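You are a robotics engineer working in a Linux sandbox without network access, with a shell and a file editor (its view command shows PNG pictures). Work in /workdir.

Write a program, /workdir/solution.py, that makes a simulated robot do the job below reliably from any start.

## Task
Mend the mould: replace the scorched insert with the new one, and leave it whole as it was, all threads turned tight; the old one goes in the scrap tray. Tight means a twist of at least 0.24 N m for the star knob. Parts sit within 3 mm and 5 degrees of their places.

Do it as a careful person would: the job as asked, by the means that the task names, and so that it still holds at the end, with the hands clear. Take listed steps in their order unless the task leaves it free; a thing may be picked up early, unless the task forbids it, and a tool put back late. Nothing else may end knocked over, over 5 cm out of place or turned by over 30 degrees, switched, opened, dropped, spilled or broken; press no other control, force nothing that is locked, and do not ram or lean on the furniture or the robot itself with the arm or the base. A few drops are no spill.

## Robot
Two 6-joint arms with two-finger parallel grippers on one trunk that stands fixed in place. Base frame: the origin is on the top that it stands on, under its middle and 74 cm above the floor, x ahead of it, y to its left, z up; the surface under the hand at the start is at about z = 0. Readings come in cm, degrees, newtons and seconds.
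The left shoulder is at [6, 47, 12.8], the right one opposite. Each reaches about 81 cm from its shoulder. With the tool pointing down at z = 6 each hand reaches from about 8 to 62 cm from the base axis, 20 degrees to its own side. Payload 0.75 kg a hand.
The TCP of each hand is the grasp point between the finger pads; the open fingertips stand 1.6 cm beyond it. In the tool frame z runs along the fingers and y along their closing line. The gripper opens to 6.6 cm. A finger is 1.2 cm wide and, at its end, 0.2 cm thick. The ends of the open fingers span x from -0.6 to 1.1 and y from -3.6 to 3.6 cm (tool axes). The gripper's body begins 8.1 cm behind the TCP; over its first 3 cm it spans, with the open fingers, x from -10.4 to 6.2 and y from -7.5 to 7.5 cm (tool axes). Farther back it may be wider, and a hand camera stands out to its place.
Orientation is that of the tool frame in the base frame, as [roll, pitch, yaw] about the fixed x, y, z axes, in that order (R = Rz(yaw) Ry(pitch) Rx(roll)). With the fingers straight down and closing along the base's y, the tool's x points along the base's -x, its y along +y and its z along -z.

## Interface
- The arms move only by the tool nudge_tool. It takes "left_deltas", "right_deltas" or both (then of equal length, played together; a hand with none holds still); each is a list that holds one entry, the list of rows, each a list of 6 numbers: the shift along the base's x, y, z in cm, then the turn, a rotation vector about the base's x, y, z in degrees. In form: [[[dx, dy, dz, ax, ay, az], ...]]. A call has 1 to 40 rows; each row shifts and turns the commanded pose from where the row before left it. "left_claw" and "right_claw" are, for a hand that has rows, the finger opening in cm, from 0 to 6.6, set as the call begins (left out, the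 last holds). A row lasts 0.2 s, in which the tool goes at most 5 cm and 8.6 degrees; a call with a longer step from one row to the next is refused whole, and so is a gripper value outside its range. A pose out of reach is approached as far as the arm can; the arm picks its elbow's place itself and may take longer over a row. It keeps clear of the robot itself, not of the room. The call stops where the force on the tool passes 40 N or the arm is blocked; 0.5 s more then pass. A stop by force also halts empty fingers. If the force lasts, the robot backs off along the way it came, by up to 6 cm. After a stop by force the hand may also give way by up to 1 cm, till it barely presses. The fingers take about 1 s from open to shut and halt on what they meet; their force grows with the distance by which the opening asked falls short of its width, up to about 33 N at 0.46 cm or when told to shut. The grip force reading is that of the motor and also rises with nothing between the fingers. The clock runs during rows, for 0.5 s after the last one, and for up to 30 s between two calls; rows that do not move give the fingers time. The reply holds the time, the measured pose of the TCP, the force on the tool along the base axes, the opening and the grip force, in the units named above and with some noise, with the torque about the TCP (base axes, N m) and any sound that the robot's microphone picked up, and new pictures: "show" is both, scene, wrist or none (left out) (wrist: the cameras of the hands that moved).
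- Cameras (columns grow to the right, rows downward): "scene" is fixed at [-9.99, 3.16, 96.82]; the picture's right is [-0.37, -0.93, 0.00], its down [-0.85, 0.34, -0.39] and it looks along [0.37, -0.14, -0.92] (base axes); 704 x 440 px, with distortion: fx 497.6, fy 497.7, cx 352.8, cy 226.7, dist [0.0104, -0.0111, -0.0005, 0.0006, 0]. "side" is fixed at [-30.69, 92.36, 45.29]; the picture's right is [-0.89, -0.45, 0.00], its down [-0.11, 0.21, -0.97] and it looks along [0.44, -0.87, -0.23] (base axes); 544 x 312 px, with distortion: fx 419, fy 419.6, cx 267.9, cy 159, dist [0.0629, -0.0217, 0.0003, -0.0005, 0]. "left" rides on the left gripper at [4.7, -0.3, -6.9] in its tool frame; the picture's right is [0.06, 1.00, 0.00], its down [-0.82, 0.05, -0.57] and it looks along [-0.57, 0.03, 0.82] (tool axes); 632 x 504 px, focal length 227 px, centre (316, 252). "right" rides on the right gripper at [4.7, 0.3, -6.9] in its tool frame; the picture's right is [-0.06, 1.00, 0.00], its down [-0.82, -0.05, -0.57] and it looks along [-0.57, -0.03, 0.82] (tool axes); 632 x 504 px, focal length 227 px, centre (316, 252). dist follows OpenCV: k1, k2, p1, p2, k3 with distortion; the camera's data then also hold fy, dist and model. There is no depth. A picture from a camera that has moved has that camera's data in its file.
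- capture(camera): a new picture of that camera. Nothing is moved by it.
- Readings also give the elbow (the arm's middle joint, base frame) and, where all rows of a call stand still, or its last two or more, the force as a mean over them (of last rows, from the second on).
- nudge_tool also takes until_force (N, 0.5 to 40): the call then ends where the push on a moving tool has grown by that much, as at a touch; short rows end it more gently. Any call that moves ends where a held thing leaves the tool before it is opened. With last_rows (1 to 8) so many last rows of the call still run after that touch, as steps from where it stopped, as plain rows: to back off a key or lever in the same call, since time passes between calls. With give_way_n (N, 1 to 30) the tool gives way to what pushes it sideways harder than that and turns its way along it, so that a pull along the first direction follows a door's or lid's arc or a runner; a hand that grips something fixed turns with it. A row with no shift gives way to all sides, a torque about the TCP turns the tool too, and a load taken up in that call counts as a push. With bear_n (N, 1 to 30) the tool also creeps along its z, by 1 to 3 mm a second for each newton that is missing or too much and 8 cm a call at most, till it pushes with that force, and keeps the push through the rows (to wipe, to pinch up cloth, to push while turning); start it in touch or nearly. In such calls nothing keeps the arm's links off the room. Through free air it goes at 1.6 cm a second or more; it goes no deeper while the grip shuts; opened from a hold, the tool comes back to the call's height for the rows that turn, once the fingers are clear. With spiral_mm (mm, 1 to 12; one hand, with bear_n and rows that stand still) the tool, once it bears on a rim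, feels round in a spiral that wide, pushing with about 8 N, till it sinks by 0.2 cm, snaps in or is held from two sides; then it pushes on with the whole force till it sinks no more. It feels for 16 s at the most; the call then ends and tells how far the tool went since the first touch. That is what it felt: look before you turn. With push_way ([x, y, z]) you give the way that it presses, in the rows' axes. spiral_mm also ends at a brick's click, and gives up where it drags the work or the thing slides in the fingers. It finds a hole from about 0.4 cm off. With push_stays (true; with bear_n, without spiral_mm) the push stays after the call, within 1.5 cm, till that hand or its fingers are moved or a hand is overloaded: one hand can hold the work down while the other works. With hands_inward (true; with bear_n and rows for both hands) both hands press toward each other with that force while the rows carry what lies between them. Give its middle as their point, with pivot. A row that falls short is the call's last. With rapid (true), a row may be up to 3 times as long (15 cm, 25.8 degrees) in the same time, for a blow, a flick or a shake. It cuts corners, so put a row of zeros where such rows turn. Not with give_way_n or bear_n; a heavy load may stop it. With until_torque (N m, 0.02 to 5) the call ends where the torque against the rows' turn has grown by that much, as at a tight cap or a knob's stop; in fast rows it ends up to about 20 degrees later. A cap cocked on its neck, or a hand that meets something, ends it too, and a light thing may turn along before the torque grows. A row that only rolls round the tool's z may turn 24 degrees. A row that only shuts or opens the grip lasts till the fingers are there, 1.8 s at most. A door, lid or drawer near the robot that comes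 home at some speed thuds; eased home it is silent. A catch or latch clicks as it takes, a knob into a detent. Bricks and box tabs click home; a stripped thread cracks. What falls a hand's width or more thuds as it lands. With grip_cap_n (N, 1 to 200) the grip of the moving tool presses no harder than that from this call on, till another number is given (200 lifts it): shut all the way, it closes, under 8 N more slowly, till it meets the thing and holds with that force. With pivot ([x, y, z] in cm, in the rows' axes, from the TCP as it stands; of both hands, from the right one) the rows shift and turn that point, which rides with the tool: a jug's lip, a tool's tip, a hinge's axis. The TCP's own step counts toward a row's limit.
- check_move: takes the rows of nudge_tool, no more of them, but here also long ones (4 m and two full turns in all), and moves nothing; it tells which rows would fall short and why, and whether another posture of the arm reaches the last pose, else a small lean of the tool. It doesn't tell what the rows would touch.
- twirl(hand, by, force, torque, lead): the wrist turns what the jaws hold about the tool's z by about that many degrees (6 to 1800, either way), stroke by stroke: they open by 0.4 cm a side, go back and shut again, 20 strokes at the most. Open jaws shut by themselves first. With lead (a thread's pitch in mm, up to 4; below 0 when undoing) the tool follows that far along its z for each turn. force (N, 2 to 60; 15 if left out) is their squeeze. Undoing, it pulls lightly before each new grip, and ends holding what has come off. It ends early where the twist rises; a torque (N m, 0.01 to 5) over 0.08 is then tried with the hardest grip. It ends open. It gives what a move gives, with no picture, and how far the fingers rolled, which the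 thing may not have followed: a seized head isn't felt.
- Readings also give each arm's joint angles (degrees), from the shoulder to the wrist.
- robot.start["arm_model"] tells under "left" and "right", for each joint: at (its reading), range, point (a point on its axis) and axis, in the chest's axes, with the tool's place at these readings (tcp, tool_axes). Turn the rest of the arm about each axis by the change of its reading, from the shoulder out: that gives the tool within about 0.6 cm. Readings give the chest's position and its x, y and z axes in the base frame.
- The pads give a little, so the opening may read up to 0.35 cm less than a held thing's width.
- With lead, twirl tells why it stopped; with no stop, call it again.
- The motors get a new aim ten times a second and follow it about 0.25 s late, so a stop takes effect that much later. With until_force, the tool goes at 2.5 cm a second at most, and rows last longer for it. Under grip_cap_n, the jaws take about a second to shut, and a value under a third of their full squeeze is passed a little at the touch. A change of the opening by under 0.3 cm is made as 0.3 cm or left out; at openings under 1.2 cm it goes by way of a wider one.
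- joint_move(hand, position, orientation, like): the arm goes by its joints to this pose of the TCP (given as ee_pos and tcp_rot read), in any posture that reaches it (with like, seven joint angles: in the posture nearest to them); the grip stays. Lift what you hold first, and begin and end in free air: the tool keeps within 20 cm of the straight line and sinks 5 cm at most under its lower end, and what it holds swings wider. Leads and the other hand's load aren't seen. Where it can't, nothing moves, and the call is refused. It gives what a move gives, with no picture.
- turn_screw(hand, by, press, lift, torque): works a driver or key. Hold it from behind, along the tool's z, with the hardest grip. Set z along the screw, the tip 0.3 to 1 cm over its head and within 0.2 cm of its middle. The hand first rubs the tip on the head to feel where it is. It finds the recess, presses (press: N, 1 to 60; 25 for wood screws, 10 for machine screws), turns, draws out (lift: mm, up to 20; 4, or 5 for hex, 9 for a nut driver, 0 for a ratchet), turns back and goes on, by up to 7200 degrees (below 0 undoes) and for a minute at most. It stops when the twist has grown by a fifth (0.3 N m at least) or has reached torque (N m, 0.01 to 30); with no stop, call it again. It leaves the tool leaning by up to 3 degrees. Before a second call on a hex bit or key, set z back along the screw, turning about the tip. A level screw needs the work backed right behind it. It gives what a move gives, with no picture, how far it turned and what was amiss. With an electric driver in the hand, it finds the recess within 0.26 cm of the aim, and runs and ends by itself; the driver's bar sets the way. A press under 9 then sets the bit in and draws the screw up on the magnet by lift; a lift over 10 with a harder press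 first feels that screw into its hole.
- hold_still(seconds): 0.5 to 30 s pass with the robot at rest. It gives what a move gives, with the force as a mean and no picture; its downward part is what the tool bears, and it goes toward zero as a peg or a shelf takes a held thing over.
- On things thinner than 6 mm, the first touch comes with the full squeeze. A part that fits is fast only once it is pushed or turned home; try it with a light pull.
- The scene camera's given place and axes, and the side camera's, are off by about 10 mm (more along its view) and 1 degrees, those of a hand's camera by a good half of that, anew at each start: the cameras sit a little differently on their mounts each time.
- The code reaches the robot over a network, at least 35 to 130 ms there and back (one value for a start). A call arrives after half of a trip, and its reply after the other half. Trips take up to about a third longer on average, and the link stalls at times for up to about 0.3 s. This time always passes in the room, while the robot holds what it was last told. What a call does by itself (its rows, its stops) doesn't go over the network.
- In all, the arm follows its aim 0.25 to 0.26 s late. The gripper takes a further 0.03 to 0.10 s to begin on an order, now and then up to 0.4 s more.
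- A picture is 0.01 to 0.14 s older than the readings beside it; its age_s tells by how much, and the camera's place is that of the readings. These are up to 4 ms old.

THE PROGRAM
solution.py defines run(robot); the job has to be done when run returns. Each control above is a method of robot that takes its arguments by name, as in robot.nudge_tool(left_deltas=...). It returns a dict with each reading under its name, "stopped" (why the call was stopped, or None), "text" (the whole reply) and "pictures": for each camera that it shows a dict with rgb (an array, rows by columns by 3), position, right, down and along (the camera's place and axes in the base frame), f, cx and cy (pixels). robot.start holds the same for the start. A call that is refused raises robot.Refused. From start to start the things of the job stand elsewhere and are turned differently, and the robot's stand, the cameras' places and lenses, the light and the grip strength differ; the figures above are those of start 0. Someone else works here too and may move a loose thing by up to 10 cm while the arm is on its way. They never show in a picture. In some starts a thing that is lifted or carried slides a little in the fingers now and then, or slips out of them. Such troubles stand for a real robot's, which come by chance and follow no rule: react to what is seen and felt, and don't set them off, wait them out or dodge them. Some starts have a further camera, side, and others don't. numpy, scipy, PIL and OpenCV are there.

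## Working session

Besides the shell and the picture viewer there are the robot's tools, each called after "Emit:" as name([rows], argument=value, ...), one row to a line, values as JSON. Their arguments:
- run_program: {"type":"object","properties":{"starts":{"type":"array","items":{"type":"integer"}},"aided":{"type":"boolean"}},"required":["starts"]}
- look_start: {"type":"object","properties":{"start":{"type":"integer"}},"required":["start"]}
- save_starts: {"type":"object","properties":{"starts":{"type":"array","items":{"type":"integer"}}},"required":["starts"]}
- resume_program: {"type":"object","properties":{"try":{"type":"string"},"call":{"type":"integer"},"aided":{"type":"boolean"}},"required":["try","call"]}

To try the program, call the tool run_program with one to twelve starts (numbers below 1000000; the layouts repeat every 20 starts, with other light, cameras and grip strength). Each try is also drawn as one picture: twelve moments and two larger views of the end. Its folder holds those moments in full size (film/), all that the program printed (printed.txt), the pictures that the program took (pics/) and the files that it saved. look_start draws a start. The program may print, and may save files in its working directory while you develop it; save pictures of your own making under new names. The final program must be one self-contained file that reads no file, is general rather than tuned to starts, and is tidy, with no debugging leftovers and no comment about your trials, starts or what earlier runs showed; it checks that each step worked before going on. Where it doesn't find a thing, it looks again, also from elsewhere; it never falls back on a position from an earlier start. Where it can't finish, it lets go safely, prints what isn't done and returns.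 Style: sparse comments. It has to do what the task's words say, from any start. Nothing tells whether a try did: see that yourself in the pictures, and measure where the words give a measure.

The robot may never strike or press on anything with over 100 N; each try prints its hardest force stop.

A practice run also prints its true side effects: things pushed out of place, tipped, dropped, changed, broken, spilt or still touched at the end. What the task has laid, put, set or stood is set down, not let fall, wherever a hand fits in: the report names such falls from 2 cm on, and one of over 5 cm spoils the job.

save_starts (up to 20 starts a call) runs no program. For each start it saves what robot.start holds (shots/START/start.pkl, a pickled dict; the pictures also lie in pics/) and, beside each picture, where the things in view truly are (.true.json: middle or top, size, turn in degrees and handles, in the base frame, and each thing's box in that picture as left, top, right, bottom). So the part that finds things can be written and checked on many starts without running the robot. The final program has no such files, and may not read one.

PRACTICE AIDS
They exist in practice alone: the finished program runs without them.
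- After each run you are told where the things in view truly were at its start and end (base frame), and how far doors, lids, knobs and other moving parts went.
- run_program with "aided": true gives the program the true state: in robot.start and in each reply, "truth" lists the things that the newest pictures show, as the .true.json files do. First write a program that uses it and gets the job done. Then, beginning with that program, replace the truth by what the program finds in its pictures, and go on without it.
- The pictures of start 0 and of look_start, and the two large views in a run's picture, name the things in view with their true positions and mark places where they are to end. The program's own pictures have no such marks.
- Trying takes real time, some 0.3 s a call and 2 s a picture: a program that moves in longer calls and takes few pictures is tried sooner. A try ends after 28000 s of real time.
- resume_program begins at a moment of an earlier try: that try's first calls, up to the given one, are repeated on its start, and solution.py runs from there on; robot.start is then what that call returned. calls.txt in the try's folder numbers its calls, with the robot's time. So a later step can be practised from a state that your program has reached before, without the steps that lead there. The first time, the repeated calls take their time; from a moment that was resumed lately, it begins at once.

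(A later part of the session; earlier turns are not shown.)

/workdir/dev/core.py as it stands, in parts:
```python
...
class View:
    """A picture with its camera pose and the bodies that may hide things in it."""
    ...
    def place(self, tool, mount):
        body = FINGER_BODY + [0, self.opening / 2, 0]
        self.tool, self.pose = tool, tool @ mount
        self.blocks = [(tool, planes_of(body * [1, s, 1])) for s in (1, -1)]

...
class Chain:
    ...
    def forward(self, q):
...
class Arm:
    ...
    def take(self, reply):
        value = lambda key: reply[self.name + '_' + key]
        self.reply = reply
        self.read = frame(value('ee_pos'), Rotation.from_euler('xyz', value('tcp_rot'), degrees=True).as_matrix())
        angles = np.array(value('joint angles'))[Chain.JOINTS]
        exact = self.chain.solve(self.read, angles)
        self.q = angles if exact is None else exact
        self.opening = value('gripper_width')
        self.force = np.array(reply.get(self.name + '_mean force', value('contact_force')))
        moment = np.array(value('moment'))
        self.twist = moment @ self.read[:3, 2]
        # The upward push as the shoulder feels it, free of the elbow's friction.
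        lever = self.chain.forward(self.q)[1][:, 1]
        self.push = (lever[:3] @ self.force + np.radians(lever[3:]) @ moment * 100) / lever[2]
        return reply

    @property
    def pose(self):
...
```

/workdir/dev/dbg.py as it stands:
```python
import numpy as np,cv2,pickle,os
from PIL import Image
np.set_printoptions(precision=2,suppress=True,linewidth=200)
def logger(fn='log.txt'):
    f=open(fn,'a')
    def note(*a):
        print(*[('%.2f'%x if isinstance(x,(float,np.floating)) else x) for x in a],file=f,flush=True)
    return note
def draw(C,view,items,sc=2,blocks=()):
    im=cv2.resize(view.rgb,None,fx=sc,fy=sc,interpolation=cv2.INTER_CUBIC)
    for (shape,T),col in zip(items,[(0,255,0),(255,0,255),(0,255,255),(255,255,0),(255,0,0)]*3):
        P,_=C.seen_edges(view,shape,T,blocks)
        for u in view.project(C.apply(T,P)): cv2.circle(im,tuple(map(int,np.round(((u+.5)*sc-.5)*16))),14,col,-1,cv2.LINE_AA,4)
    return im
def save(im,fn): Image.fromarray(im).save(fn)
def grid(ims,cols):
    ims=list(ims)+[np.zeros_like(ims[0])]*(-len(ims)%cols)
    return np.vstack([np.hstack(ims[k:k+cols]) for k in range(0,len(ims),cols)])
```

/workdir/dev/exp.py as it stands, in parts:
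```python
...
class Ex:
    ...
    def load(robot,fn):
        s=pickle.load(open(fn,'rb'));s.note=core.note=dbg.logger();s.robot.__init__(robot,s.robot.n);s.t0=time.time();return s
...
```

```bash
cd /workdir; cat runs/015_start43/log.txt runs/015_start45/log.txt; python3 - <<'E'
import sys;sys.path.insert(0,'dev')
import pickle,dbg,cv2
ims=[]
for s in (43,45):
    D=pickle.load(open(f'runs/015_start{s}/D.pkl','rb'))
    ims+=[D[k]['picture']['rgb'] for k in [('left','s1'),('left','s0'),('right','s0'),('left','m0'),('left','m1'),('right','m2')]]
dbg.save(cv2.resize(dbg.grid(ims,3),None,fx=.8,fy=.8,interpolation=cv2.INTER_AREA),'m1.png')
E
```

```text
sync [-0.03  0.11  0.03  0.01  0.   -0.03]
drag left -1 3.68 r 20.51 z 11.47 lag [-0.08 -0.04  0.14  0.2  -0.19  0.03] F [ 0.7 -0.9  4.6]
mount [ 4.86 -0.38 -7.18] 0.56
drag left 1 4.07 r 18.02 z 20.13 lag [ 0.09  0.8   0.88  0.1  -0.01 -0.16] F [ 0.3 -1.5 -4.8]
sync [ 0.05  0.25 -0.02 -0.03  0.13  0.04]
drag right -1 2.92 r 20.44 z 11.52 lag [-0.38 -0.11  0.09 -0.02  0.11 -0.01] F [ 1.8 -0.8  3.8]
mount [ 5.1  -0.25 -7.48] 0.57
drag right 1 3.91 r 18.19 z 20.13 lag [-0.08  1.08  0.64  0.07  0.03 -0.06] F [-0.1  2.  -4.6]
drag left -1 -3.15 r 42.81 z 29.10 lag [-0.21  0.2   0.74 -0.14 -0.12 -0.57] F [-6.4 10.  -8.2]
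drag left 1 -1.35 r 36.39 z 30.30 lag [-0.05  1.96 -0.33 -0.03  0.41 -0.07] F [ 3.8 -8.7  6.5]
drag left -1 2.98 r 39.92 z 14.80 lag [ 0.02  0.25 -0.19  0.17  0.11  0.1 ] F [ 0.8 -1.4  3.6]
drag left 1 -0.86 r 36.86 z 11.56 lag [ 0.2   1.95 -0.11  0.03  0.39  0.1 ] F [ 2.4 -7.9  1.3]
drag left 1 -1.52 r 18.38 z 20.31 lag [ 0.48  1.07 -0.19  0.09 -0.26  0.45] F [ 2.8 -4.3  2.3]
drag right -1 -1.46 r 42.78 z 29.37 lag [-0.15  0.29  0.25  0.09  0.04 -0.15] F [-6.  -8.9 -6.1]
drag right 1 0.58 r 36.53 z 30.06 lag [-0.07  2.27 -0.41 -0.05  0.18 -0.13] F [3.2 9.3 4.6]
drag right -1 -1.23 r 47.45 z 14.81 lag [-0.16  0.11  1.07  0.   -0.02 -0.17] F [-1.8 -9.2 -1.2]
drag right 1 0.27 r 44.94 z 11.30 lag [ 0.05  2.72 -0.34  0.08  0.43  0.01] F [ 1.6  9.7 -0.1]
drag right 1 -1.31 r 18.30 z 20.52 lag [ 0.83  1.24 -0.27  0.02 -0.07  0.74] F [2.4 5.3 2.7]
sync [ 0.02  0.11  0.33 -0.03 -0.21  0.01]
drag left -1 3.07 r 20.53 z 11.55 lag [ 0.17 -0.03 -0.03  0.04  0.02  0.61] F [ 1.1 -0.1  4.1]
mount [ 3.85 -0.45 -6.23] 0.53
drag left 1 3.91 r 18.06 z 20.00 lag [ 0.6   0.94  0.96 -0.03 -0.12  0.64] F [-0.5 -2.7 -4.5]
sync [-0.03  0.07  0.02  0.12  0.07  0.07]
drag right -1 2.90 r 20.44 z 11.68 lag [-0.03 -0.27 -0.11 -0.05  0.44  0.18] F [ 0.5 -0.6  4. ]
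mount [ 4.36 -0.47 -6.99] 0.56
drag right 1 4.05 r 18.23 z 19.98 lag [ 0.05  0.95  0.8  -0.04 -0.21 -0.14] F [-0.5  0.9 -5.1]
drag left -1 -3.62 r 42.77 z 29.15 lag [-0.23 -0.01  1.25 -0.11 -0.5  -0.17] F [-6.4  9.9 -8.6]
drag left 1 -0.42 r 36.34 z 30.31 lag [-0.13  1.51  0.4  -0.01 -0.07 -0.05] F [ 3.7 -8.5  5.4]
drag left -1 -4.63 r 54.68 z 14.48 lag [ 0.33  0.46  0.55  0.12 -0.11  0.17] F [-8.5 15.8 -5.6]
drag left 1 -2.65 r 52.06 z 11.20 lag [ 0.22  2.99 -0.4   0.19  0.58  0.21] F [  7.8 -13.5   2.6]
drag left 1 -1.76 r 18.19 z 20.86 lag [ 0.15  0.57  0.17  0.16  0.01 -0.  ] F [ 2.8 -5.5  3.3]
drag right -1 -2.07 r 42.58 z 29.13 lag [-0.19 -0.25  1.52  0.02 -0.4  -0.35] F [-4.9 -8.  -5.6]
drag right 1 -1.03 r 36.81 z 30.31 lag [-0.08  2.31 -0.64  0.06  0.4  -0.12] F [2.2 9.1 6. ]
drag right -1 -0.22 r 44.06 z 14.83 lag [0.32 0.04 0.97 0.   0.02 0.08] F [-3.4 -4.4  0. ]
drag right 1 -0.35 r 42.06 z 11.55 lag [ 0.02  2.27 -0.34  0.1   0.52 -0.13] F [5.7 7.9 0.6]
drag right 1 -1.22 r 18.27 z 20.41 lag [ 0.18  1.07 -0.32 -0.1  -0.01  0.31] F [2.5 4.7 2. ]
```

View /workdir/m1.png

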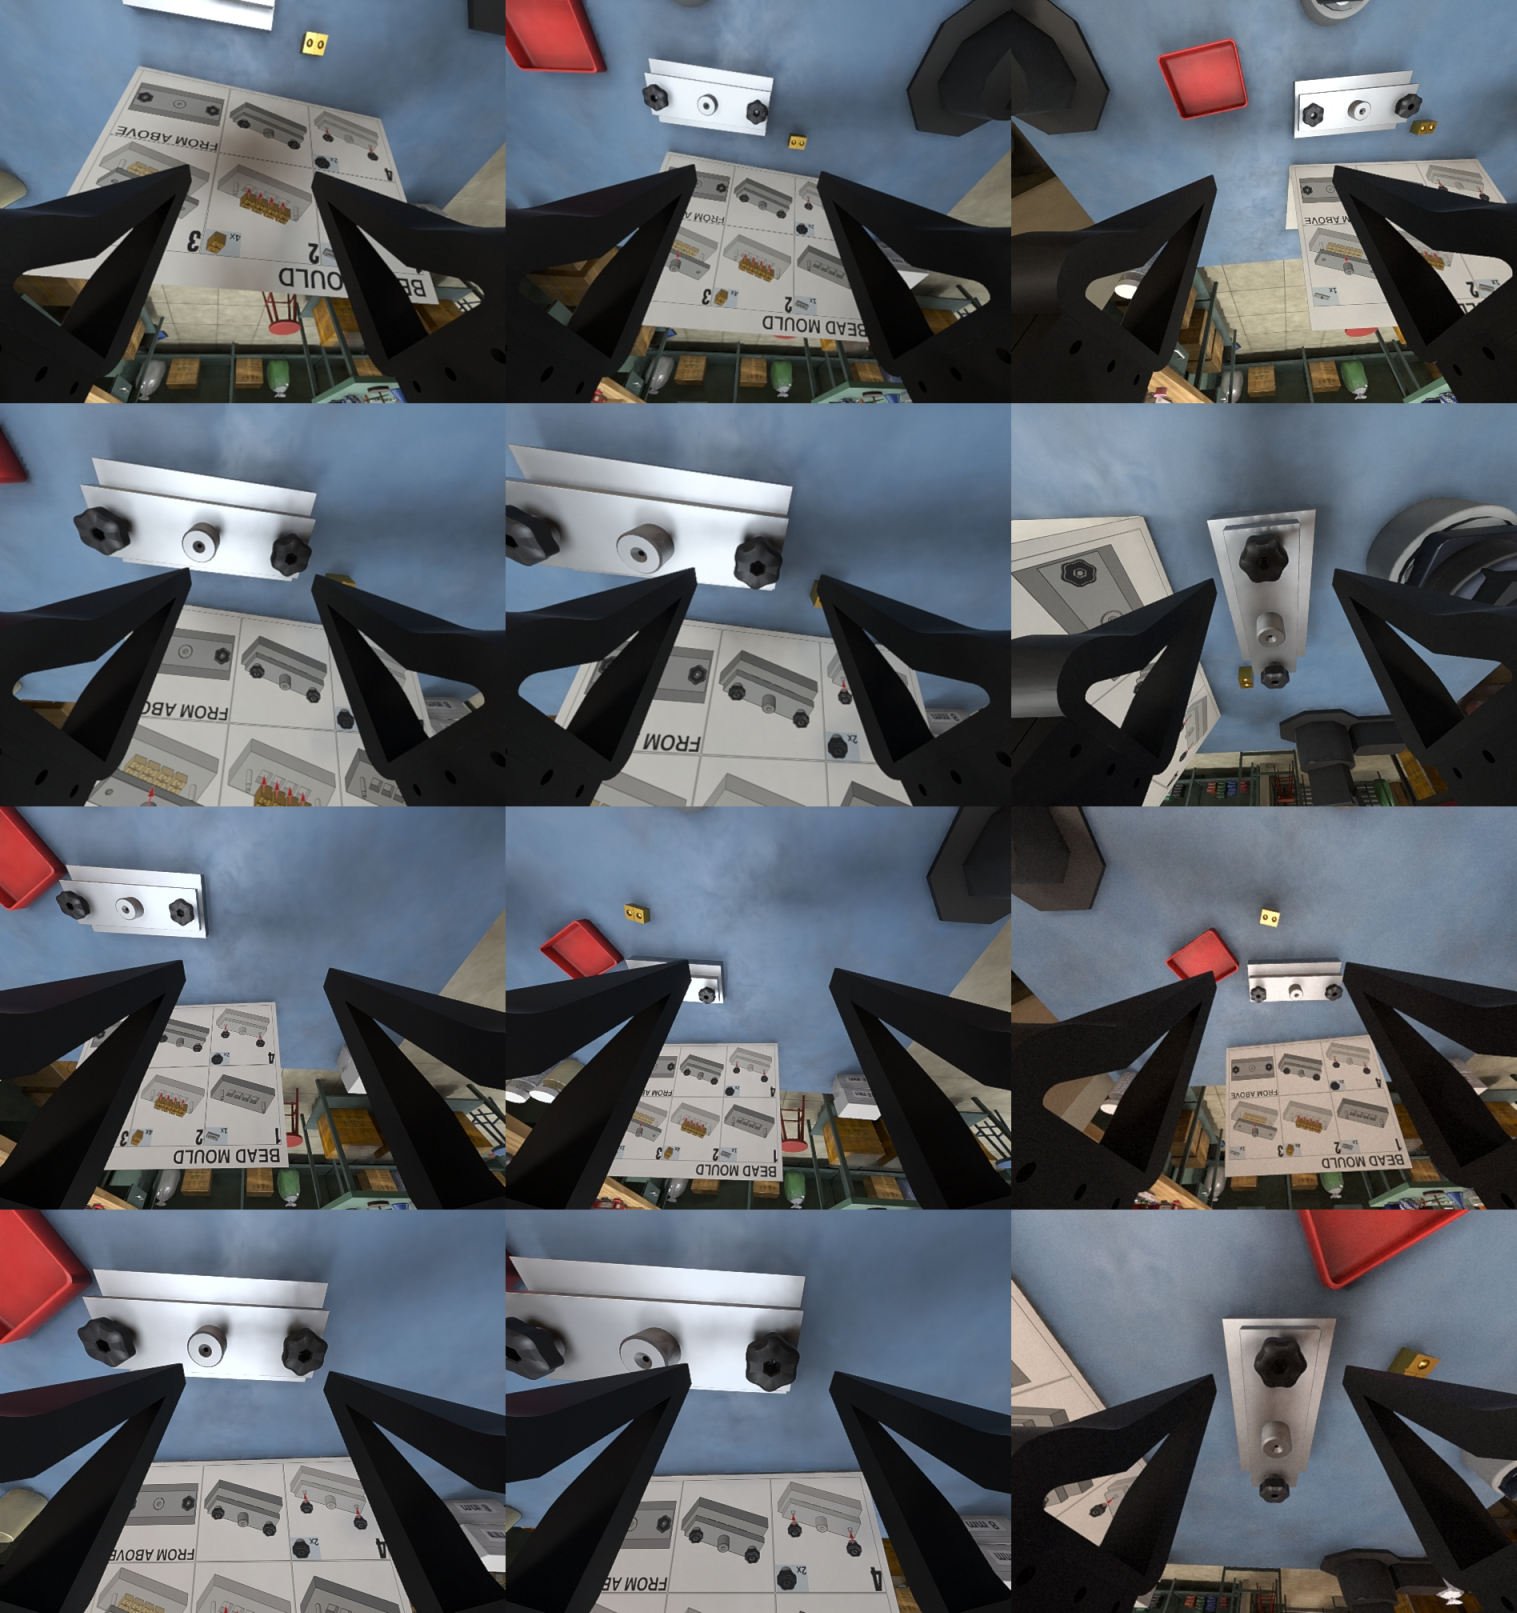

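```bash
cd /workdir; python3 - <<'E'
s=open('dev/core.py').read()
a=s.index("        moment = np.array(value('moment'))");b=s.index("        return reply\n\n    @property")
s=s[:a]+'''        self.twist = np.array(value('moment')) @ self.read[:3, 2]
        # The upward push as the shoulder feels it at the wrist, free of the elbow's friction.
        lever = self.chain.forward(self.q)[1][:, 1]
        lever = lever[:3] - np.cross(np.radians(lever[3:]), 20 * self.read[:3, 2])
        self.push = lever @ self.force / lever[2]
'''+s[b:]
open('dev/core.py','w').write(s)
E
```

```text
(no output)
```

Emit:
run_program(starts=[40,41,42,44,46,47,48,49,50], aided=true)

```text
start 40: the program ran to its end; ended at 66 s after 38 calls; force stops 0; side effects: none; picture: runs/016_start40/film.png
truly, at the start (base frame, cm): insert middle [14.7, -15.0, 1.2], turned 101.0 degrees; mould top plate middle [21.0, -1.0, 5.6], turned -90.0 degrees; star knob middle [21.0, 6.4, 6.3], turned -90.0 degrees; star knob middle [21.0, -8.4, 6.3], turned -90.0 degrees; scrap tray top [25.6, -27.3, 0.4], turned -100.0 degrees; stock box middle [56.5, 49.6, 7.5], turned -92.0 degrees; stock box middle [56.5, 50.0, 2.5], turned -85.0 degrees; scrap tray middle [25.6, -27.3, 1.4], turned -100.0 degrees; leaflet middle [46.4, -2.2, 13.3], turned -102.0 degrees; stock jar middle [56.8, -44.0, 5.5], turned 130.0 degrees; mould bolster middle [21.0, -1.0, 3.1], turned -90.0 degrees
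truly, at the end (base frame, cm): insert middle [14.7, -15.0, 1.2], turned 101.0 degrees; mould top plate middle [21.0, -1.0, 5.6], turned -90.0 degrees; star knob middle [21.0, 6.4, 6.3], turned -90.0 degrees; star knob middle [21.0, -8.4, 6.3], turned -90.0 degrees; scrap tray top [25.6, -27.3, 0.4], turned -100.0 degrees; scrap tray middle [25.6, -27.3, 1.4], turned -100.0 degrees; mould bolster middle [21.0, -1.0, 3.1], turned -90.0 degrees; stock jar middle [56.8, -44.0, 5.5], turned 130.0 degrees; leaflet middle [46.4, -2.2, 13.3], turned -102.0 degrees; stock box middle [56.5, 49.6, 7.5], turned -92.0 degrees

start 41: the program ran to its end; ended at 70 s after 38 calls; force stops 0; side effects: none; picture: runs/016_start41/film.png
truly, at the start (base frame, cm): insert middle [19.8, -20.0, 1.2], turned 106.0 degrees; mould top plate middle [21.0, -6.0, 5.6], turned -90.0 degrees; star knob middle [21.0, 1.4, 6.3], turned -90.0 degrees; star knob middle [21.0, -13.4, 6.3], turned -90.0 degrees; scrap tray top [25.5, -34.6, 0.4], turned 9.0 degrees; stock box middle [56.5, 44.6, 7.5], turned -92.0 degrees; stock jar middle [56.8, -49.0, 5.5], turned 130.0 degrees; stock box middle [56.5, 45.0, 2.5], turned -85.0 degrees; scrap tray middle [25.5, -34.6, 1.4], turned 9.0 degrees; stock jar middle [58.0, -59.0, 5.5], turned 90.0 degrees
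truly, at the end (base frame, cm): insert middle [19.8, -20.0, 1.2], turned 106.0 degrees; mould top plate middle [21.0, -6.0, 5.6], turned -90.0 degrees; star knob middle [21.0, 1.4, 6.3], turned -90.0 degrees; star knob middle [21.0, -13.4, 6.3], turned -90.0 degrees; scrap tray top [25.5, -34.6, 0.4], turned 9.0 degrees; scrap tray middle [25.5, -34.6, 1.4], turned 9.0 degrees; mould bolster middle [21.0, -6.0, 3.1], turned -90.0 degrees; leaflet middle [41.9, -1.4, 13.3], turned -95.0 degrees; stock box middle [56.5, 44.6, 7.5], turned -92.0 degrees; stock box middle [56.5, 45.0, 2.5], turned -85.0 degrees; stock jar middle [56.8, -49.0, 5.5], turned 130.0 degrees

start 42: the program ran to its end; ended at 69 s after 38 calls; force stops 0; side effects: none; picture: runs/016_start42/film.png
truly, at the start (base frame, cm): insert middle [8.1, 5.8, 1.2], turned -127.0 degrees; mould top plate middle [26.0, 4.0, 5.6], turned -90.0 degrees; star knob middle [26.0, 11.4, 6.3], turned -90.0 degrees; star knob middle [26.0, -3.4, 6.3], turned -90.0 degrees; scrap tray top [26.9, -15.0, 0.4], turned -71.0 degrees; scrap tray middle [26.9, -15.0, 1.4], turned -71.0 degrees; leaflet middle [49.1, 9.4, 13.3], turned -96.0 degrees; mould bolster middle [26.0, 4.0, 3.1], turned -90.0 degrees; stock jar middle [61.8, -39.0, 5.5], turned 130.0 degrees; stock box middle [61.5, 54.6, 7.5], turned -92.0 degrees
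truly, at the end (base frame, cm): insert middle [8.1, 5.8, 1.2], turned -127.0 degrees; mould top plate middle [26.0, 4.0, 5.6], turned -90.0 degrees; star knob middle [26.0, 11.4, 6.3], turned -90.0 degrees; star knob middle [26.0, -3.4, 6.3], turned -90.0 degrees; scrap tray top [26.9, -15.0, 0.4], turned -71.0 degrees; scrap tray middle [26.9, -15.0, 1.4], turned -71.0 degrees; mould bolster middle [26.0, 4.0, 3.1], turned -90.0 degrees; leaflet middle [49.1, 9.4, 13.3], turned -96.0 degrees

start 44: the program ran to its end; ended at 69 s after 38 calls; force stops 0; side effects: none; picture: runs/016_start44/film.png
truly, at the start (base frame, cm): insert middle [16.0, 8.2, 2.6], turned -90.0 degrees; insert middle [16.0, 5.4, 2.6], turned -90.0 degrees; insert middle [9.0, -25.2, 1.2], turned 131.0 degrees; insert middle [16.0, -0.2, 2.6], turned -90.0 degrees; mould top plate middle [16.0, 4.0, 5.6], turned -90.0 degrees; star knob middle [16.0, 11.4, 6.3], turned -90.0 degrees; star knob middle [16.0, -3.4, 6.3], turned -90.0 degrees; scorched insert middle [16.0, 2.6, 2.6], turned -90.0 degrees; scrap tray top [22.5, -15.6, 0.4], turned -147.0 degrees; leaflet middle [47.6, 2.4, 13.3], turned -89.0 degrees; mould bolster middle [16.0, 4.0, 3.1], turned -90.0 degrees; scrap tray middle [22.5, -15.6, 1.4], turned -147.0 degrees; stock jar middle [51.8, -39.0, 5.5], turned 130.0 degrees
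truly, at the end (base frame, cm): insert middle [16.0, 8.2, 2.6], turned -90.0 degrees; insert middle [16.0, 5.4, 2.6], turned -90.0 degrees; insert middle [9.0, -25.2, 1.2], turned 131.0 degrees; insert middle [16.0, -0.2, 2.6], turned -90.0 degrees; mould top plate middle [16.0, 4.0, 5.6], turned -90.0 degrees; star knob middle [16.0, 11.4, 6.3], turned -90.0 degrees; star knob middle [16.0, -3.4, 6.3], turned -90.0 degrees; scorched insert middle [16.0, 2.6, 2.6], turned -90.0 degrees; scrap tray top [22.5, -15.6, 0.4], turned -147.0 degrees; scrap tray middle [22.5, -15.6, 1.4], turned -147.0 degrees; mould bolster middle [16.0, 4.0, 3.1], turned -90.0 degrees; stock jar middle [51.8, -39.0, 5.5], turned 130.0 degrees; stock box middle [51.5, 54.6, 7.5], turned -92.0 degrees; stock jar middle [53.0, -49.0, 5.5], turned 90.0 degrees; stock box middle [51.5, 55.0, 2.5], turned -85.0 degrees; leaflet middle [47.6, 2.4, 13.3], turned -89.0 degrees

start 46: the program ran to its end; ended at 67 s after 38 calls; force stops 0; side effects: none; picture: runs/016_start46/film.png
truly, at the start (base frame, cm): insert middle [14.7, 5.6, 1.2], turned 55.0 degrees; mould top plate middle [26.0, 4.0, 5.6], turned -90.0 degrees; star knob middle [26.0, 11.4, 6.3], turned -90.0 degrees; star knob middle [26.0, -3.4, 6.3], turned -90.0 degrees; scrap tray top [28.5, -15.7, 0.4], turned -56.0 degrees; scrap tray middle [28.5, -15.7, 1.4], turned -56.0 degrees; mould bolster middle [26.0, 4.0, 3.1], turned -90.0 degrees; leaflet middle [50.8, -2.3, 13.3], turned -89.0 degrees; stock jar middle [61.8, -39.0, 5.5], turned 130.0 degrees
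truly, at the end (base frame, cm): insert middle [14.7, 5.6, 1.2], turned 55.0 degrees; mould top plate middle [26.0, 4.0, 5.6], turned -90.0 degrees; star knob middle [26.0, 11.4, 6.3], turned -90.0 degrees; star knob middle [26.0, -3.4, 6.3], turned -90.0 degrees; scrap tray top [28.5, -15.7, 0.4], turned -56.0 degrees; scrap tray middle [28.5, -15.7, 1.4], turned -56.0 degrees; mould bolster middle [26.0, 4.0, 3.1], turned -90.0 degrees

start 47: the program ran to its end; ended at 70 s after 38 calls; force stops 0; side effects: none; picture: runs/016_start47/film.png
truly, at the start (base frame, cm): insert middle [15.7, -5.0, 1.2], turned -132.0 degrees; mould top plate middle [26.0, -1.0, 5.6], turned -90.0 degrees; star knob middle [26.0, 6.4, 6.3], turned -90.0 degrees; star knob middle [26.0, -8.4, 6.3], turned -90.0 degrees; scrap tray top [17.2, -26.5, 0.4], turned -173.0 degrees; leaflet middle [47.1, -13.2, 13.3], turned -90.0 degrees; mould bolster middle [26.0, -1.0, 3.1], turned -90.0 degrees; scrap tray middle [17.2, -26.5, 1.4], turned -173.0 degrees; stock jar middle [61.8, -44.0, 5.5], turned 130.0 degrees; stock jar middle [63.0, -54.0, 5.5], turned 90.0 degrees
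truly, at the end (base frame, cm): insert middle [15.7, -5.0, 1.2], turned -132.0 degrees; mould top plate middle [26.0, -1.0, 5.6], turned -90.0 degrees; star knob middle [26.0, 6.4, 6.3], turned -90.0 degrees; star knob middle [26.0, -8.4, 6.3], turned -90.0 degrees; scrap tray top [17.2, -26.5, 0.4], turned -173.0 degrees; scrap tray middle [17.2, -26.5, 1.4], turned -173.0 degrees; leaflet middle [47.1, -13.2, 13.3], turned -90.0 degrees; mould bolster middle [26.0, -1.0, 3.1], turned -90.0 degrees

start 48: the program ran to its end; ended at 70 s after 38 calls; force stops 0; side effects: none; picture: runs/016_start48/film.png
truly, at the start (base frame, cm): insert middle [20.3, -20.6, 1.2], turned 114.0 degrees; mould top plate middle [31.0, -1.0, 5.6], turned -90.0 degrees; star knob middle [31.0, 6.4, 6.3], turned -90.0 degrees; star knob middle [31.0, -8.4, 6.3], turned -90.0 degrees; scrap tray top [36.0, -27.7, 0.4], turned 85.0 degrees; mould bolster middle [31.0, -1.0, 3.1], turned -90.0 degrees; scrap tray middle [36.0, -27.7, 1.4], turned 85.0 degrees; leaflet middle [58.7, 0.4, 13.3], turned -93.0 degrees
truly, at the end (base frame, cm): insert middle [20.3, -20.6, 1.2], turned 114.0 degrees; mould top plate middle [31.0, -1.0, 5.6], turned -90.0 degrees; star knob middle [31.0, 6.4, 6.3], turned -90.0 degrees; star knob middle [31.0, -8.4, 6.3], turned -90.0 degrees; scrap tray top [36.0, -27.7, 0.4], turned 85.0 degrees; scrap tray middle [36.0, -27.7, 1.4], turned 85.0 degrees; mould bolster middle [31.0, -1.0, 3.1], turned -90.0 degrees

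start 49: the program ran to its end; ended at 68 s after 38 calls; force stops 0; side effects: none; picture: runs/016_start49/film.png
truly, at the start (base frame, cm): insert middle [11.1, -10.3, 1.2], turned 147.0 degrees; mould top plate middle [21.0, -1.0, 5.6], turned -90.0 degrees; star knob middle [21.0, 6.4, 6.3], turned -90.0 degrees; star knob middle [21.0, -8.4, 6.3], turned -90.0 degrees; scrap tray top [7.0, -21.2, 0.4], turned 16.0 degrees; leaflet middle [48.0, -12.9, 13.3], turned -87.0 degrees; mould bolster middle [21.0, -1.0, 3.1], turned -90.0 degrees; stock jar middle [56.8, -44.0, 5.5], turned 130.0 degrees; scrap tray middle [7.0, -21.2, 1.4], turned 16.0 degrees; stock jar middle [58.0, -54.0, 5.5], turned 90.0 degrees
truly, at the end (base frame, cm): insert middle [11.1, -10.3, 1.2], turned 147.0 degrees; mould top plate middle [21.0, -1.0, 5.6], turned -90.0 degrees; star knob middle [21.0, 6.4, 6.3], turned -90.0 degrees; star knob middle [21.0, -8.4, 6.3], turned -90.0 degrees; scrap tray top [7.0, -21.2, 0.4], turned 16.0 degrees; scrap tray middle [7.0, -21.2, 1.4], turned 16.0 degrees; leaflet middle [48.0, -12.9, 13.3], turned -87.0 degrees; mould bolster middle [21.0, -1.0, 3.1], turned -90.0 degrees; stock jar middle [56.8, -44.0, 5.5], turned 130.0 degrees; stock box middle [56.5, 49.6, 7.5], turned -92.0 degrees

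start 50: the program ran to its end; ended at 67 s after 38 calls; force stops 0; side effects: none; picture: runs/016_start50/film.png
truly, at the start (base frame, cm): insert middle [26.0, 8.2, 2.6], turned -90.0 degrees; insert middle [26.0, 5.4, 2.6], turned -90.0 degrees; insert middle [12.7, -4.1, 1.2], turned 80.0 degrees; insert middle [26.0, -0.2, 2.6], turned -90.0 degrees; mould top plate middle [26.0, 4.0, 5.6], turned -90.0 degrees; star knob middle [26.0, 11.4, 6.3], turned -90.0 degrees; star knob middle [26.0, -3.4, 6.3], turned -90.0 degrees; scorched insert middle [26.0, 2.6, 2.6], turned -90.0 degrees; scrap tray top [26.4, -24.4, 0.4], turned -166.0 degrees; mould bolster middle [26.0, 4.0, 3.1], turned -90.0 degrees; scrap tray middle [26.4, -24.4, 1.4], turned -166.0 degrees; leaflet middle [55.2, -5.1, 13.3], turned -86.0 degrees; stock jar middle [61.8, -39.0, 5.5], turned 130.0 degrees; stock jar middle [63.0, -49.0, 5.5], turned 90.0 degrees
truly, at the end (base frame, cm): insert middle [26.0, 8.2, 2.6], turned -90.0 degrees; insert middle [26.0, 5.4, 2.6], turned -90.0 degrees; insert middle [12.7, -4.1, 1.2], turned 80.0 degrees; insert middle [26.0, -0.2, 2.6], turned -90.0 degrees; mould top plate middle [26.0, 4.0, 5.6], turned -90.0 degrees; star knob middle [26.0, 11.4, 6.3], turned -90.0 degrees; star knob middle [26.0, -3.4, 6.3], turned -90.0 degrees; scorched insert middle [26.0, 2.6, 2.6], turned -90.0 degrees; scrap tray top [26.4, -24.4, 0.4], turned -166.0 degrees; scrap tray middle [26.4, -24.4, 1.4], turned -166.0 degrees; mould bolster middle [26.0, 4.0, 3.1], turned -90.0 degrees
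```

Emit:
run_program(starts=[51,52,53,54,55,56,57,58,59], aided=true)

```text
start 51: the program ran to its end; ended at 67 s after 38 calls; force stops 0; side effects: none; picture: runs/017_start51/film.png
truly, at the start (base frame, cm): insert middle [26.0, 8.2, 2.6], turned -90.0 degrees; insert middle [26.0, 5.4, 2.6], turned -90.0 degrees; insert middle [13.6, 5.6, 1.2], turned -156.0 degrees; insert middle [26.0, -0.2, 2.6], turned -90.0 degrees; mould top plate middle [26.0, 4.0, 5.6], turned -90.0 degrees; star knob middle [26.0, 11.4, 6.3], turned -90.0 degrees; star knob middle [26.0, -3.4, 6.3], turned -90.0 degrees; scorched insert middle [26.0, 2.6, 2.6], turned -90.0 degrees; scrap tray top [26.6, -27.4, 0.4], turned 78.0 degrees; mould bolster middle [26.0, 4.0, 3.1], turned -90.0 degrees; leaflet middle [52.5, -7.3, 13.3], turned -103.0 degrees; scrap tray middle [26.6, -27.4, 1.4], turned 78.0 degrees; stock jar middle [61.8, -39.0, 5.5], turned 130.0 degrees
truly, at the end (base frame, cm): insert middle [26.0, 8.2, 2.6], turned -90.0 degrees; insert middle [26.0, 5.4, 2.6], turned -90.0 degrees; insert middle [13.6, 5.6, 1.2], turned -156.0 degrees; insert middle [26.0, -0.2, 2.6], turned -90.0 degrees; mould top plate middle [26.0, 4.0, 5.6], turned -90.0 degrees; star knob middle [26.0, 11.4, 6.3], turned -90.0 degrees; star knob middle [26.0, -3.4, 6.3], turned -90.0 degrees; scorched insert middle [26.0, 2.6, 2.6], turned -90.0 degrees; scrap tray top [26.6, -27.4, 0.4], turned 78.0 degrees; scrap tray middle [26.6, -27.4, 1.4], turned 78.0 degrees; mould bolster middle [26.0, 4.0, 3.1], turned -90.0 degrees; leaflet middle [52.5, -7.3, 13.3], turned -103.0 degrees

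start 52: the program ran to its end; ended at 66 s after 38 calls; force stops 0; side effects: none; picture: runs/017_start52/film.png
truly, at the start (base frame, cm): insert middle [26.0, 8.2, 2.6], turned -90.0 degrees; insert middle [26.0, 5.4, 2.6], turned -90.0 degrees; insert middle [16.2, -2.3, 1.2], turned -114.0 degrees; insert middle [26.0, -0.2, 2.6], turned -90.0 degrees; mould top plate middle [26.0, 4.0, 5.6], turned -90.0 degrees; star knob middle [26.0, 11.4, 6.3], turned -90.0 degrees; star knob middle [26.0, -3.4, 6.3], turned -90.0 degrees; scorched insert middle [26.0, 2.6, 2.6], turned -90.0 degrees; scrap tray top [25.2, -17.7, 0.4], turned -77.0 degrees; leaflet middle [49.4, 9.2, 13.3], turned -82.0 degrees; scrap tray middle [25.2, -17.7, 1.4], turned -77.0 degrees; mould bolster middle [26.0, 4.0, 3.1], turned -90.0 degrees; stock jar middle [61.8, -39.0, 5.5], turned 130.0 degrees
truly, at the end (base frame, cm): insert middle [26.0, 8.2, 2.6], turned -90.0 degrees; insert middle [26.0, 5.4, 2.6], turned -90.0 degrees; insert middle [16.2, -2.3, 1.2], turned -114.0 degrees; insert middle [26.0, -0.2, 2.6], turned -90.0 degrees; mould top plate middle [26.0, 4.0, 5.6], turned -90.0 degrees; star knob middle [26.0, 11.4, 6.3], turned -90.0 degrees; star knob middle [26.0, -3.4, 6.3], turned -90.0 degrees; scorched insert middle [26.0, 2.6, 2.6], turned -90.0 degrees; scrap tray top [25.2, -17.7, 0.4], turned -77.0 degrees; scrap tray middle [25.2, -17.7, 1.4], turned -77.0 degrees; mould bolster middle [26.0, 4.0, 3.1], turned -90.0 degrees; leaflet middle [49.4, 9.2, 13.3], turned -82.0 degrees

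start 53: the program ran to its end; ended at 70 s after 38 calls; force stops 0; side effects: none; picture: runs/017_start53/film.png
truly, at the start (base frame, cm): insert middle [39.0, -9.6, 1.2], turned -77.0 degrees; mould top plate middle [31.0, -1.0, 5.6], turned -90.0 degrees; star knob middle [31.0, 6.4, 6.3], turned -90.0 degrees; star knob middle [31.0, -8.4, 6.3], turned -90.0 degrees; scrap tray top [28.5, -21.6, 0.4], turned -86.0 degrees; scrap tray middle [28.5, -21.6, 1.4], turned -86.0 degrees; mould bolster middle [31.0, -1.0, 3.1], turned -90.0 degrees; leaflet middle [59.9, 7.1, 13.3], turned -84.0 degrees; stock jar middle [66.8, -44.0, 5.5], turned 130.0 degrees
truly, at the end (base frame, cm): insert middle [39.0, -9.6, 1.2], turned -77.0 degrees; mould top plate middle [31.0, -1.0, 5.6], turned -90.0 degrees; star knob middle [31.0, 6.4, 6.3], turned -90.0 degrees; star knob middle [31.0, -8.4, 6.3], turned -90.0 degrees; scrap tray top [28.5, -21.6, 0.4], turned -86.0 degrees; scrap tray middle [28.5, -21.6, 1.4], turned -86.0 degrees; mould bolster middle [31.0, -1.0, 3.1], turned -90.0 degrees

start 54: the program ran to its end; ended at 68 s after 38 calls; force stops 0; side effects: none; picture: runs/017_start54/film.png
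truly, at the start (base frame, cm): insert middle [26.0, -1.8, 2.6], turned -90.0 degrees; insert middle [26.0, -4.6, 2.6], turned -90.0 degrees; insert middle [11.2, -15.5, 1.2], turned 102.0 degrees; insert middle [26.0, -10.2, 2.6], turned -90.0 degrees; mould top plate middle [26.0, -6.0, 5.6], turned -90.0 degrees; star knob middle [26.0, 1.4, 6.3], turned -90.0 degrees; star knob middle [26.0, -13.4, 6.3], turned -90.0 degrees; scorched insert middle [26.0, -7.4, 2.6], turned -90.0 degrees; scrap tray top [18.8, -27.4, 0.4], turned -108.0 degrees; stock box middle [61.5, 44.6, 7.5], turned -92.0 degrees; scrap tray middle [18.8, -27.4, 1.4], turned -108.0 degrees; stock box middle [61.5, 45.0, 2.5], turned -85.0 degrees; mould bolster middle [26.0, -6.0, 3.1], turned -90.0 degrees; stock jar middle [61.8, -49.0, 5.5], turned 130.0 degrees
truly, at the end (base frame, cm): insert middle [26.0, -1.8, 2.6], turned -90.0 degrees; insert middle [26.0, -4.6, 2.6], turned -90.0 degrees; insert middle [11.2, -15.5, 1.2], turned 102.0 degrees; insert middle [26.0, -10.2, 2.6], turned -90.0 degrees; mould top plate middle [26.0, -6.0, 5.6], turned -90.0 degrees; star knob middle [26.0, 1.4, 6.3], turned -90.0 degrees; star knob middle [26.0, -13.4, 6.3], turned -90.0 degrees; scorched insert middle [26.0, -7.4, 2.6], turned -90.0 degrees; scrap tray top [18.8, -27.4, 0.4], turned -108.0 degrees; scrap tray middle [18.8, -27.4, 1.4], turned -108.0 degrees; mould bolster middle [26.0, -6.0, 3.1], turned -90.0 degrees

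start 55: the program ran to its end; ended at 66 s after 38 calls; force stops 0; side effects: none; picture: runs/017_start55/film.png
truly, at the start (base frame, cm): insert middle [26.0, 8.2, 2.6], turned -90.0 degrees; insert middle [26.0, 5.4, 2.6], turned -90.0 degrees; insert middle [15.7, 12.8, 1.2], turned -31.0 degrees; insert middle [26.0, -0.2, 2.6], turned -90.0 degrees; mould top plate middle [26.0, 4.0, 5.6], turned -90.0 degrees; star knob middle [26.0, 11.4, 6.3], turned -90.0 degrees; star knob middle [26.0, -3.4, 6.3], turned -90.0 degrees; scorched insert middle [26.0, 2.6, 2.6], turned -90.0 degrees; scrap tray top [35.4, -19.6, 0.4], turned -59.0 degrees; leaflet middle [47.0, 14.9, 13.3], turned -104.0 degrees; mould bolster middle [26.0, 4.0, 3.1], turned -90.0 degrees; scrap tray middle [35.4, -19.6, 1.4], turned -59.0 degrees
truly, at the end (base frame, cm): insert middle [26.0, 8.2, 2.6], turned -90.0 degrees; insert middle [26.0, 5.4, 2.6], turned -90.0 degrees; insert middle [15.7, 12.8, 1.2], turned -31.0 degrees; insert middle [26.0, -0.2, 2.6], turned -90.0 degrees; mould top plate middle [26.0, 4.0, 5.6], turned -90.0 degrees; star knob middle [26.0, 11.4, 6.3], turned -90.0 degrees; star knob middle [26.0, -3.4, 6.3], turned -90.0 degrees; scorched insert middle [26.0, 2.6, 2.6], turned -90.0 degrees; scrap tray top [35.4, -19.6, 0.4], turned -59.0 degrees; scrap tray middle [35.4, -19.6, 1.4], turned -59.0 degrees; leaflet middle [47.0, 14.9, 13.3], turned -104.0 degrees; mould bolster middle [26.0, 4.0, 3.1], turned -90.0 degrees

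start 56: the program ran to its end; ended at 67 s after 38 calls; force stops 0; side effects: none; picture: runs/017_start56/film.png
truly, at the start (base frame, cm): insert middle [35.6, 4.5, 1.2], turned -1.0 degrees; mould top plate middle [26.0, 4.0, 5.6], turned -90.0 degrees; star knob middle [26.0, 11.4, 6.3], turned -90.0 degrees; star knob middle [26.0, -3.4, 6.3], turned -90.0 degrees; scrap tray top [12.8, -1.3, 0.4], turned -86.0 degrees; mould bolster middle [26.0, 4.0, 3.1], turned -90.0 degrees; leaflet middle [53.1, 9.9, 13.3], turned -97.0 degrees; scrap tray middle [12.8, -1.3, 1.4], turned -86.0 degrees
truly, at the end (base frame, cm): insert middle [35.6, 4.5, 1.2], turned -1.0 degrees; mould top plate middle [26.0, 4.0, 5.6], turned -90.0 degrees; star knob middle [26.0, 11.4, 6.3], turned -90.0 degrees; star knob middle [26.0, -3.4, 6.3], turned -90.0 degrees; scrap tray top [12.8, -1.3, 0.4], turned -86.0 degrees; mould bolster middle [26.0, 4.0, 3.1], turned -90.0 degrees; scrap tray middle [12.8, -1.3, 1.4], turned -86.0 degrees; leaflet middle [53.1, 9.9, 13.3], turned -97.0 degrees

start 57: the program ran to its end; ended at 65 s after 38 calls; force stops 0; side effects: none; picture: runs/017_start57/film.png
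truly, at the start (base frame, cm): insert middle [29.1, -14.6, 1.2], turned -177.0 degrees; mould top plate middle [21.0, -6.0, 5.6], turned -90.0 degrees; star knob middle [21.0, 1.4, 6.3], turned -90.0 degrees; star knob middle [21.0, -13.4, 6.3], turned -90.0 degrees; scrap tray top [19.0, -29.0, 0.4], turned -20.0 degrees; stock box middle [56.5, 44.6, 7.5], turned -92.0 degrees; leaflet middle [45.5, -15.3, 13.3], turned -82.0 degrees; stock box middle [56.5, 45.0, 2.5], turned -85.0 degrees; scrap tray middle [19.0, -29.0, 1.4], turned -20.0 degrees; stock jar middle [56.8, -49.0, 5.5], turned 130.0 degrees; mould bolster middle [21.0, -6.0, 3.1], turned -90.0 degrees; stock jar middle [58.0, -59.0, 5.5], turned 90.0 degrees
truly, at the end (base frame, cm): insert middle [29.1, -14.6, 1.2], turned -177.0 degrees; mould top plate middle [21.0, -6.0, 5.6], turned -90.0 degrees; star knob middle [21.0, 1.4, 6.3], turned -90.0 degrees; star knob middle [21.0, -13.4, 6.3], turned -90.0 degrees; scrap tray top [19.0, -29.0, 0.4], turned -20.0 degrees; scrap tray middle [19.0, -29.0, 1.4], turned -20.0 degrees; mould bolster middle [21.0, -6.0, 3.1], turned -90.0 degrees; leaflet middle [45.5, -15.3, 13.3], turned -82.0 degrees; stock box middle [56.5, 44.6, 7.5], turned -92.0 degrees; stock jar middle [56.8, -49.0, 5.5], turned 130.0 degrees; stock box middle [56.5, 45.0, 2.5], turned -85.0 degrees

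start 58: the program ran to its end; ended at 70 s after 38 calls; force stops 0; side effects: none; picture: runs/017_start58/film.png
truly, at the start (base frame, cm): insert middle [21.6, 13.7, 1.2], turned -134.0 degrees; mould top plate middle [31.0, 4.0, 5.6], turned -90.0 degrees; star knob middle [31.0, 11.4, 6.3], turned -90.0 degrees; star knob middle [31.0, -3.4, 6.3], turned -90.0 degrees; scrap tray top [32.3, -21.5, 0.4], turned 21.0 degrees; leaflet middle [48.5, 10.6, 13.3], turned -92.0 degrees; mould bolster middle [31.0, 4.0, 3.1], turned -90.0 degrees; scrap tray middle [32.3, -21.5, 1.4], turned 21.0 degrees
truly, at the end (base frame, cm): insert middle [21.6, 13.7, 1.2], turned -134.0 degrees; mould top plate middle [31.0, 4.0, 5.6], turned -90.0 degrees; star knob middle [31.0, 11.4, 6.3], turned -90.0 degrees; star knob middle [31.0, -3.4, 6.3], turned -90.0 degrees; scrap tray top [32.3, -21.5, 0.4], turned 21.0 degrees; scrap tray middle [32.3, -21.5, 1.4], turned 21.0 degrees; mould bolster middle [31.0, 4.0, 3.1], turned -90.0 degrees; leaflet middle [48.5, 10.6, 13.3], turned -92.0 degrees

start 59: the program ran to its end; ended at 67 s after 38 calls; force stops 0; side effects: none; picture: runs/017_start59/film.png
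truly, at the start (base frame, cm): insert middle [21.7, -19.9, 1.2], turned 130.0 degrees; mould top plate middle [26.0, -6.0, 5.6], turned -90.0 degrees; star knob middle [26.0, 1.4, 6.3], turned -90.0 degrees; star knob middle [26.0, -13.4, 6.3], turned -90.0 degrees; scrap tray top [31.4, -31.4, 0.4], turned -63.0 degrees; scrap tray middle [31.4, -31.4, 1.4], turned -63.0 degrees; stock box middle [61.5, 44.6, 7.5], turned -92.0 degrees; stock box middle [61.5, 45.0, 2.5], turned -85.0 degrees; stock jar middle [61.8, -49.0, 5.5], turned 130.0 degrees; stock jar middle [63.0, -59.0, 5.5], turned 90.0 degrees; mould bolster middle [26.0, -6.0, 3.1], turned -90.0 degrees
truly, at the end (base frame, cm): insert middle [21.7, -19.9, 1.2], turned 130.0 degrees; mould top plate middle [26.0, -6.0, 5.6], turned -90.0 degrees; star knob middle [26.0, 1.4, 6.3], turned -90.0 degrees; star knob middle [26.0, -13.4, 6.3], turned -90.0 degrees; scrap tray top [31.4, -31.4, 0.4], turned -63.0 degrees; scrap tray middle [31.4, -31.4, 1.4], turned -63.0 degrees; mould bolster middle [26.0, -6.0, 3.1], turned -90.0 degrees
```

```bash
cd /workdir; cat runs/01[67]_start*/log.txt | grep drag | awk '{k=$3" "int($6/10)*10" z"int($8/10)*10; n[k]++; s[k]+=$4; q[k]+=$4*$4; if($4>m[k])m[k]=$4} END{for(k in n) printf "%s n=%d mean %.2f sd %.2f max %.2f\n",k,n[k],s[k]/n[k],sqrt(q[k]/n[k]-(s[k]/n[k])^2),m[k]}' | sort; grep -h mount runs/01[567]_start*/log.txt | awk '{print $NF}' | sort | tr '\n' ' '
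cat > dev/data.py <<'E'
import sys;sys.path.insert(0,'/workdir/dev')
import pickle,glob,numpy as np
from core import *
def load(s):
    D=pickle.load(open(glob.glob(f'/workdir/runs/01[567]_start{s}/D.pkl')[0],'rb'));V={};T={}
    for k,d in D.items():
        v=View(d['picture']);v.opening=d['opening'];v.read=d['read'];v.mount=D[k[0],'s0']['mount'];v.place(v.read,v.mount);V[k]=v
        for t in d['truth']:
            if 'centre' in t and not (t['name']=='insert' and t['centre'][2]>2): T[t['name']]=t
    return V,T
E
python3 - <<'E'
import sys;sys.path.insert(0,'dev')
from data import *
import dbg
ims=[]
for s in range(40,60):
    V,T=load(s);k=('left' if s%2 else 'right','s0' if T['mould top plate']['centre'][0]<23 else 's1')
    ims.append(V[k].rgb[:270,80:550])
dbg.save(cv2.resize(dbg.grid(ims,4),None,fx=.85,fy=.85,interpolation=cv2.INTER_AREA),'m1.png')
E
```

```text
-1 20 z10 n=36 mean 3.60 sd 0.68 max 5.01
-1 30 z10 n=3 mean 2.98 sd 0.77 max 4.05
-1 40 z10 n=19 mean 2.44 sd 0.59 max 3.37
-1 40 z20 n=36 mean 1.93 sd 0.58 max 3.05
-1 50 z10 n=14 mean 2.19 sd 0.61 max 3.40
1 10 z10 n=20 mean 6.52 sd 0.83 max 7.97
1 10 z20 n=52 mean 6.71 sd 1.03 max 8.48
1 30 z10 n=5 mean 3.82 sd 0.79 max 4.67
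1 30 z20 n=1 mean 4.71 sd 0.00 max 4.71
1 30 z30 n=35 mean 3.73 sd 0.69 max 5.25
1 40 z10 n=30 mean 3.75 sd 0.58 max 4.60
1 50 z10 n=1 mean 4.05 sd 0.00 max 4.05
0.41 0.43 0.43 0.46 0.48 0.48 0.49 0.50 0.51 0.51 0.51 0.51 0.53 0.53 0.53 0.53 0.53 0.54 0.54 0.55 0.55 0.55 0.55 0.56 0.56 0.56 0.56 0.56 0.57 0.57 0.57 0.57 0.57 0.57 0.58 0.58 0.59 0.59 0.60 0.63 
```

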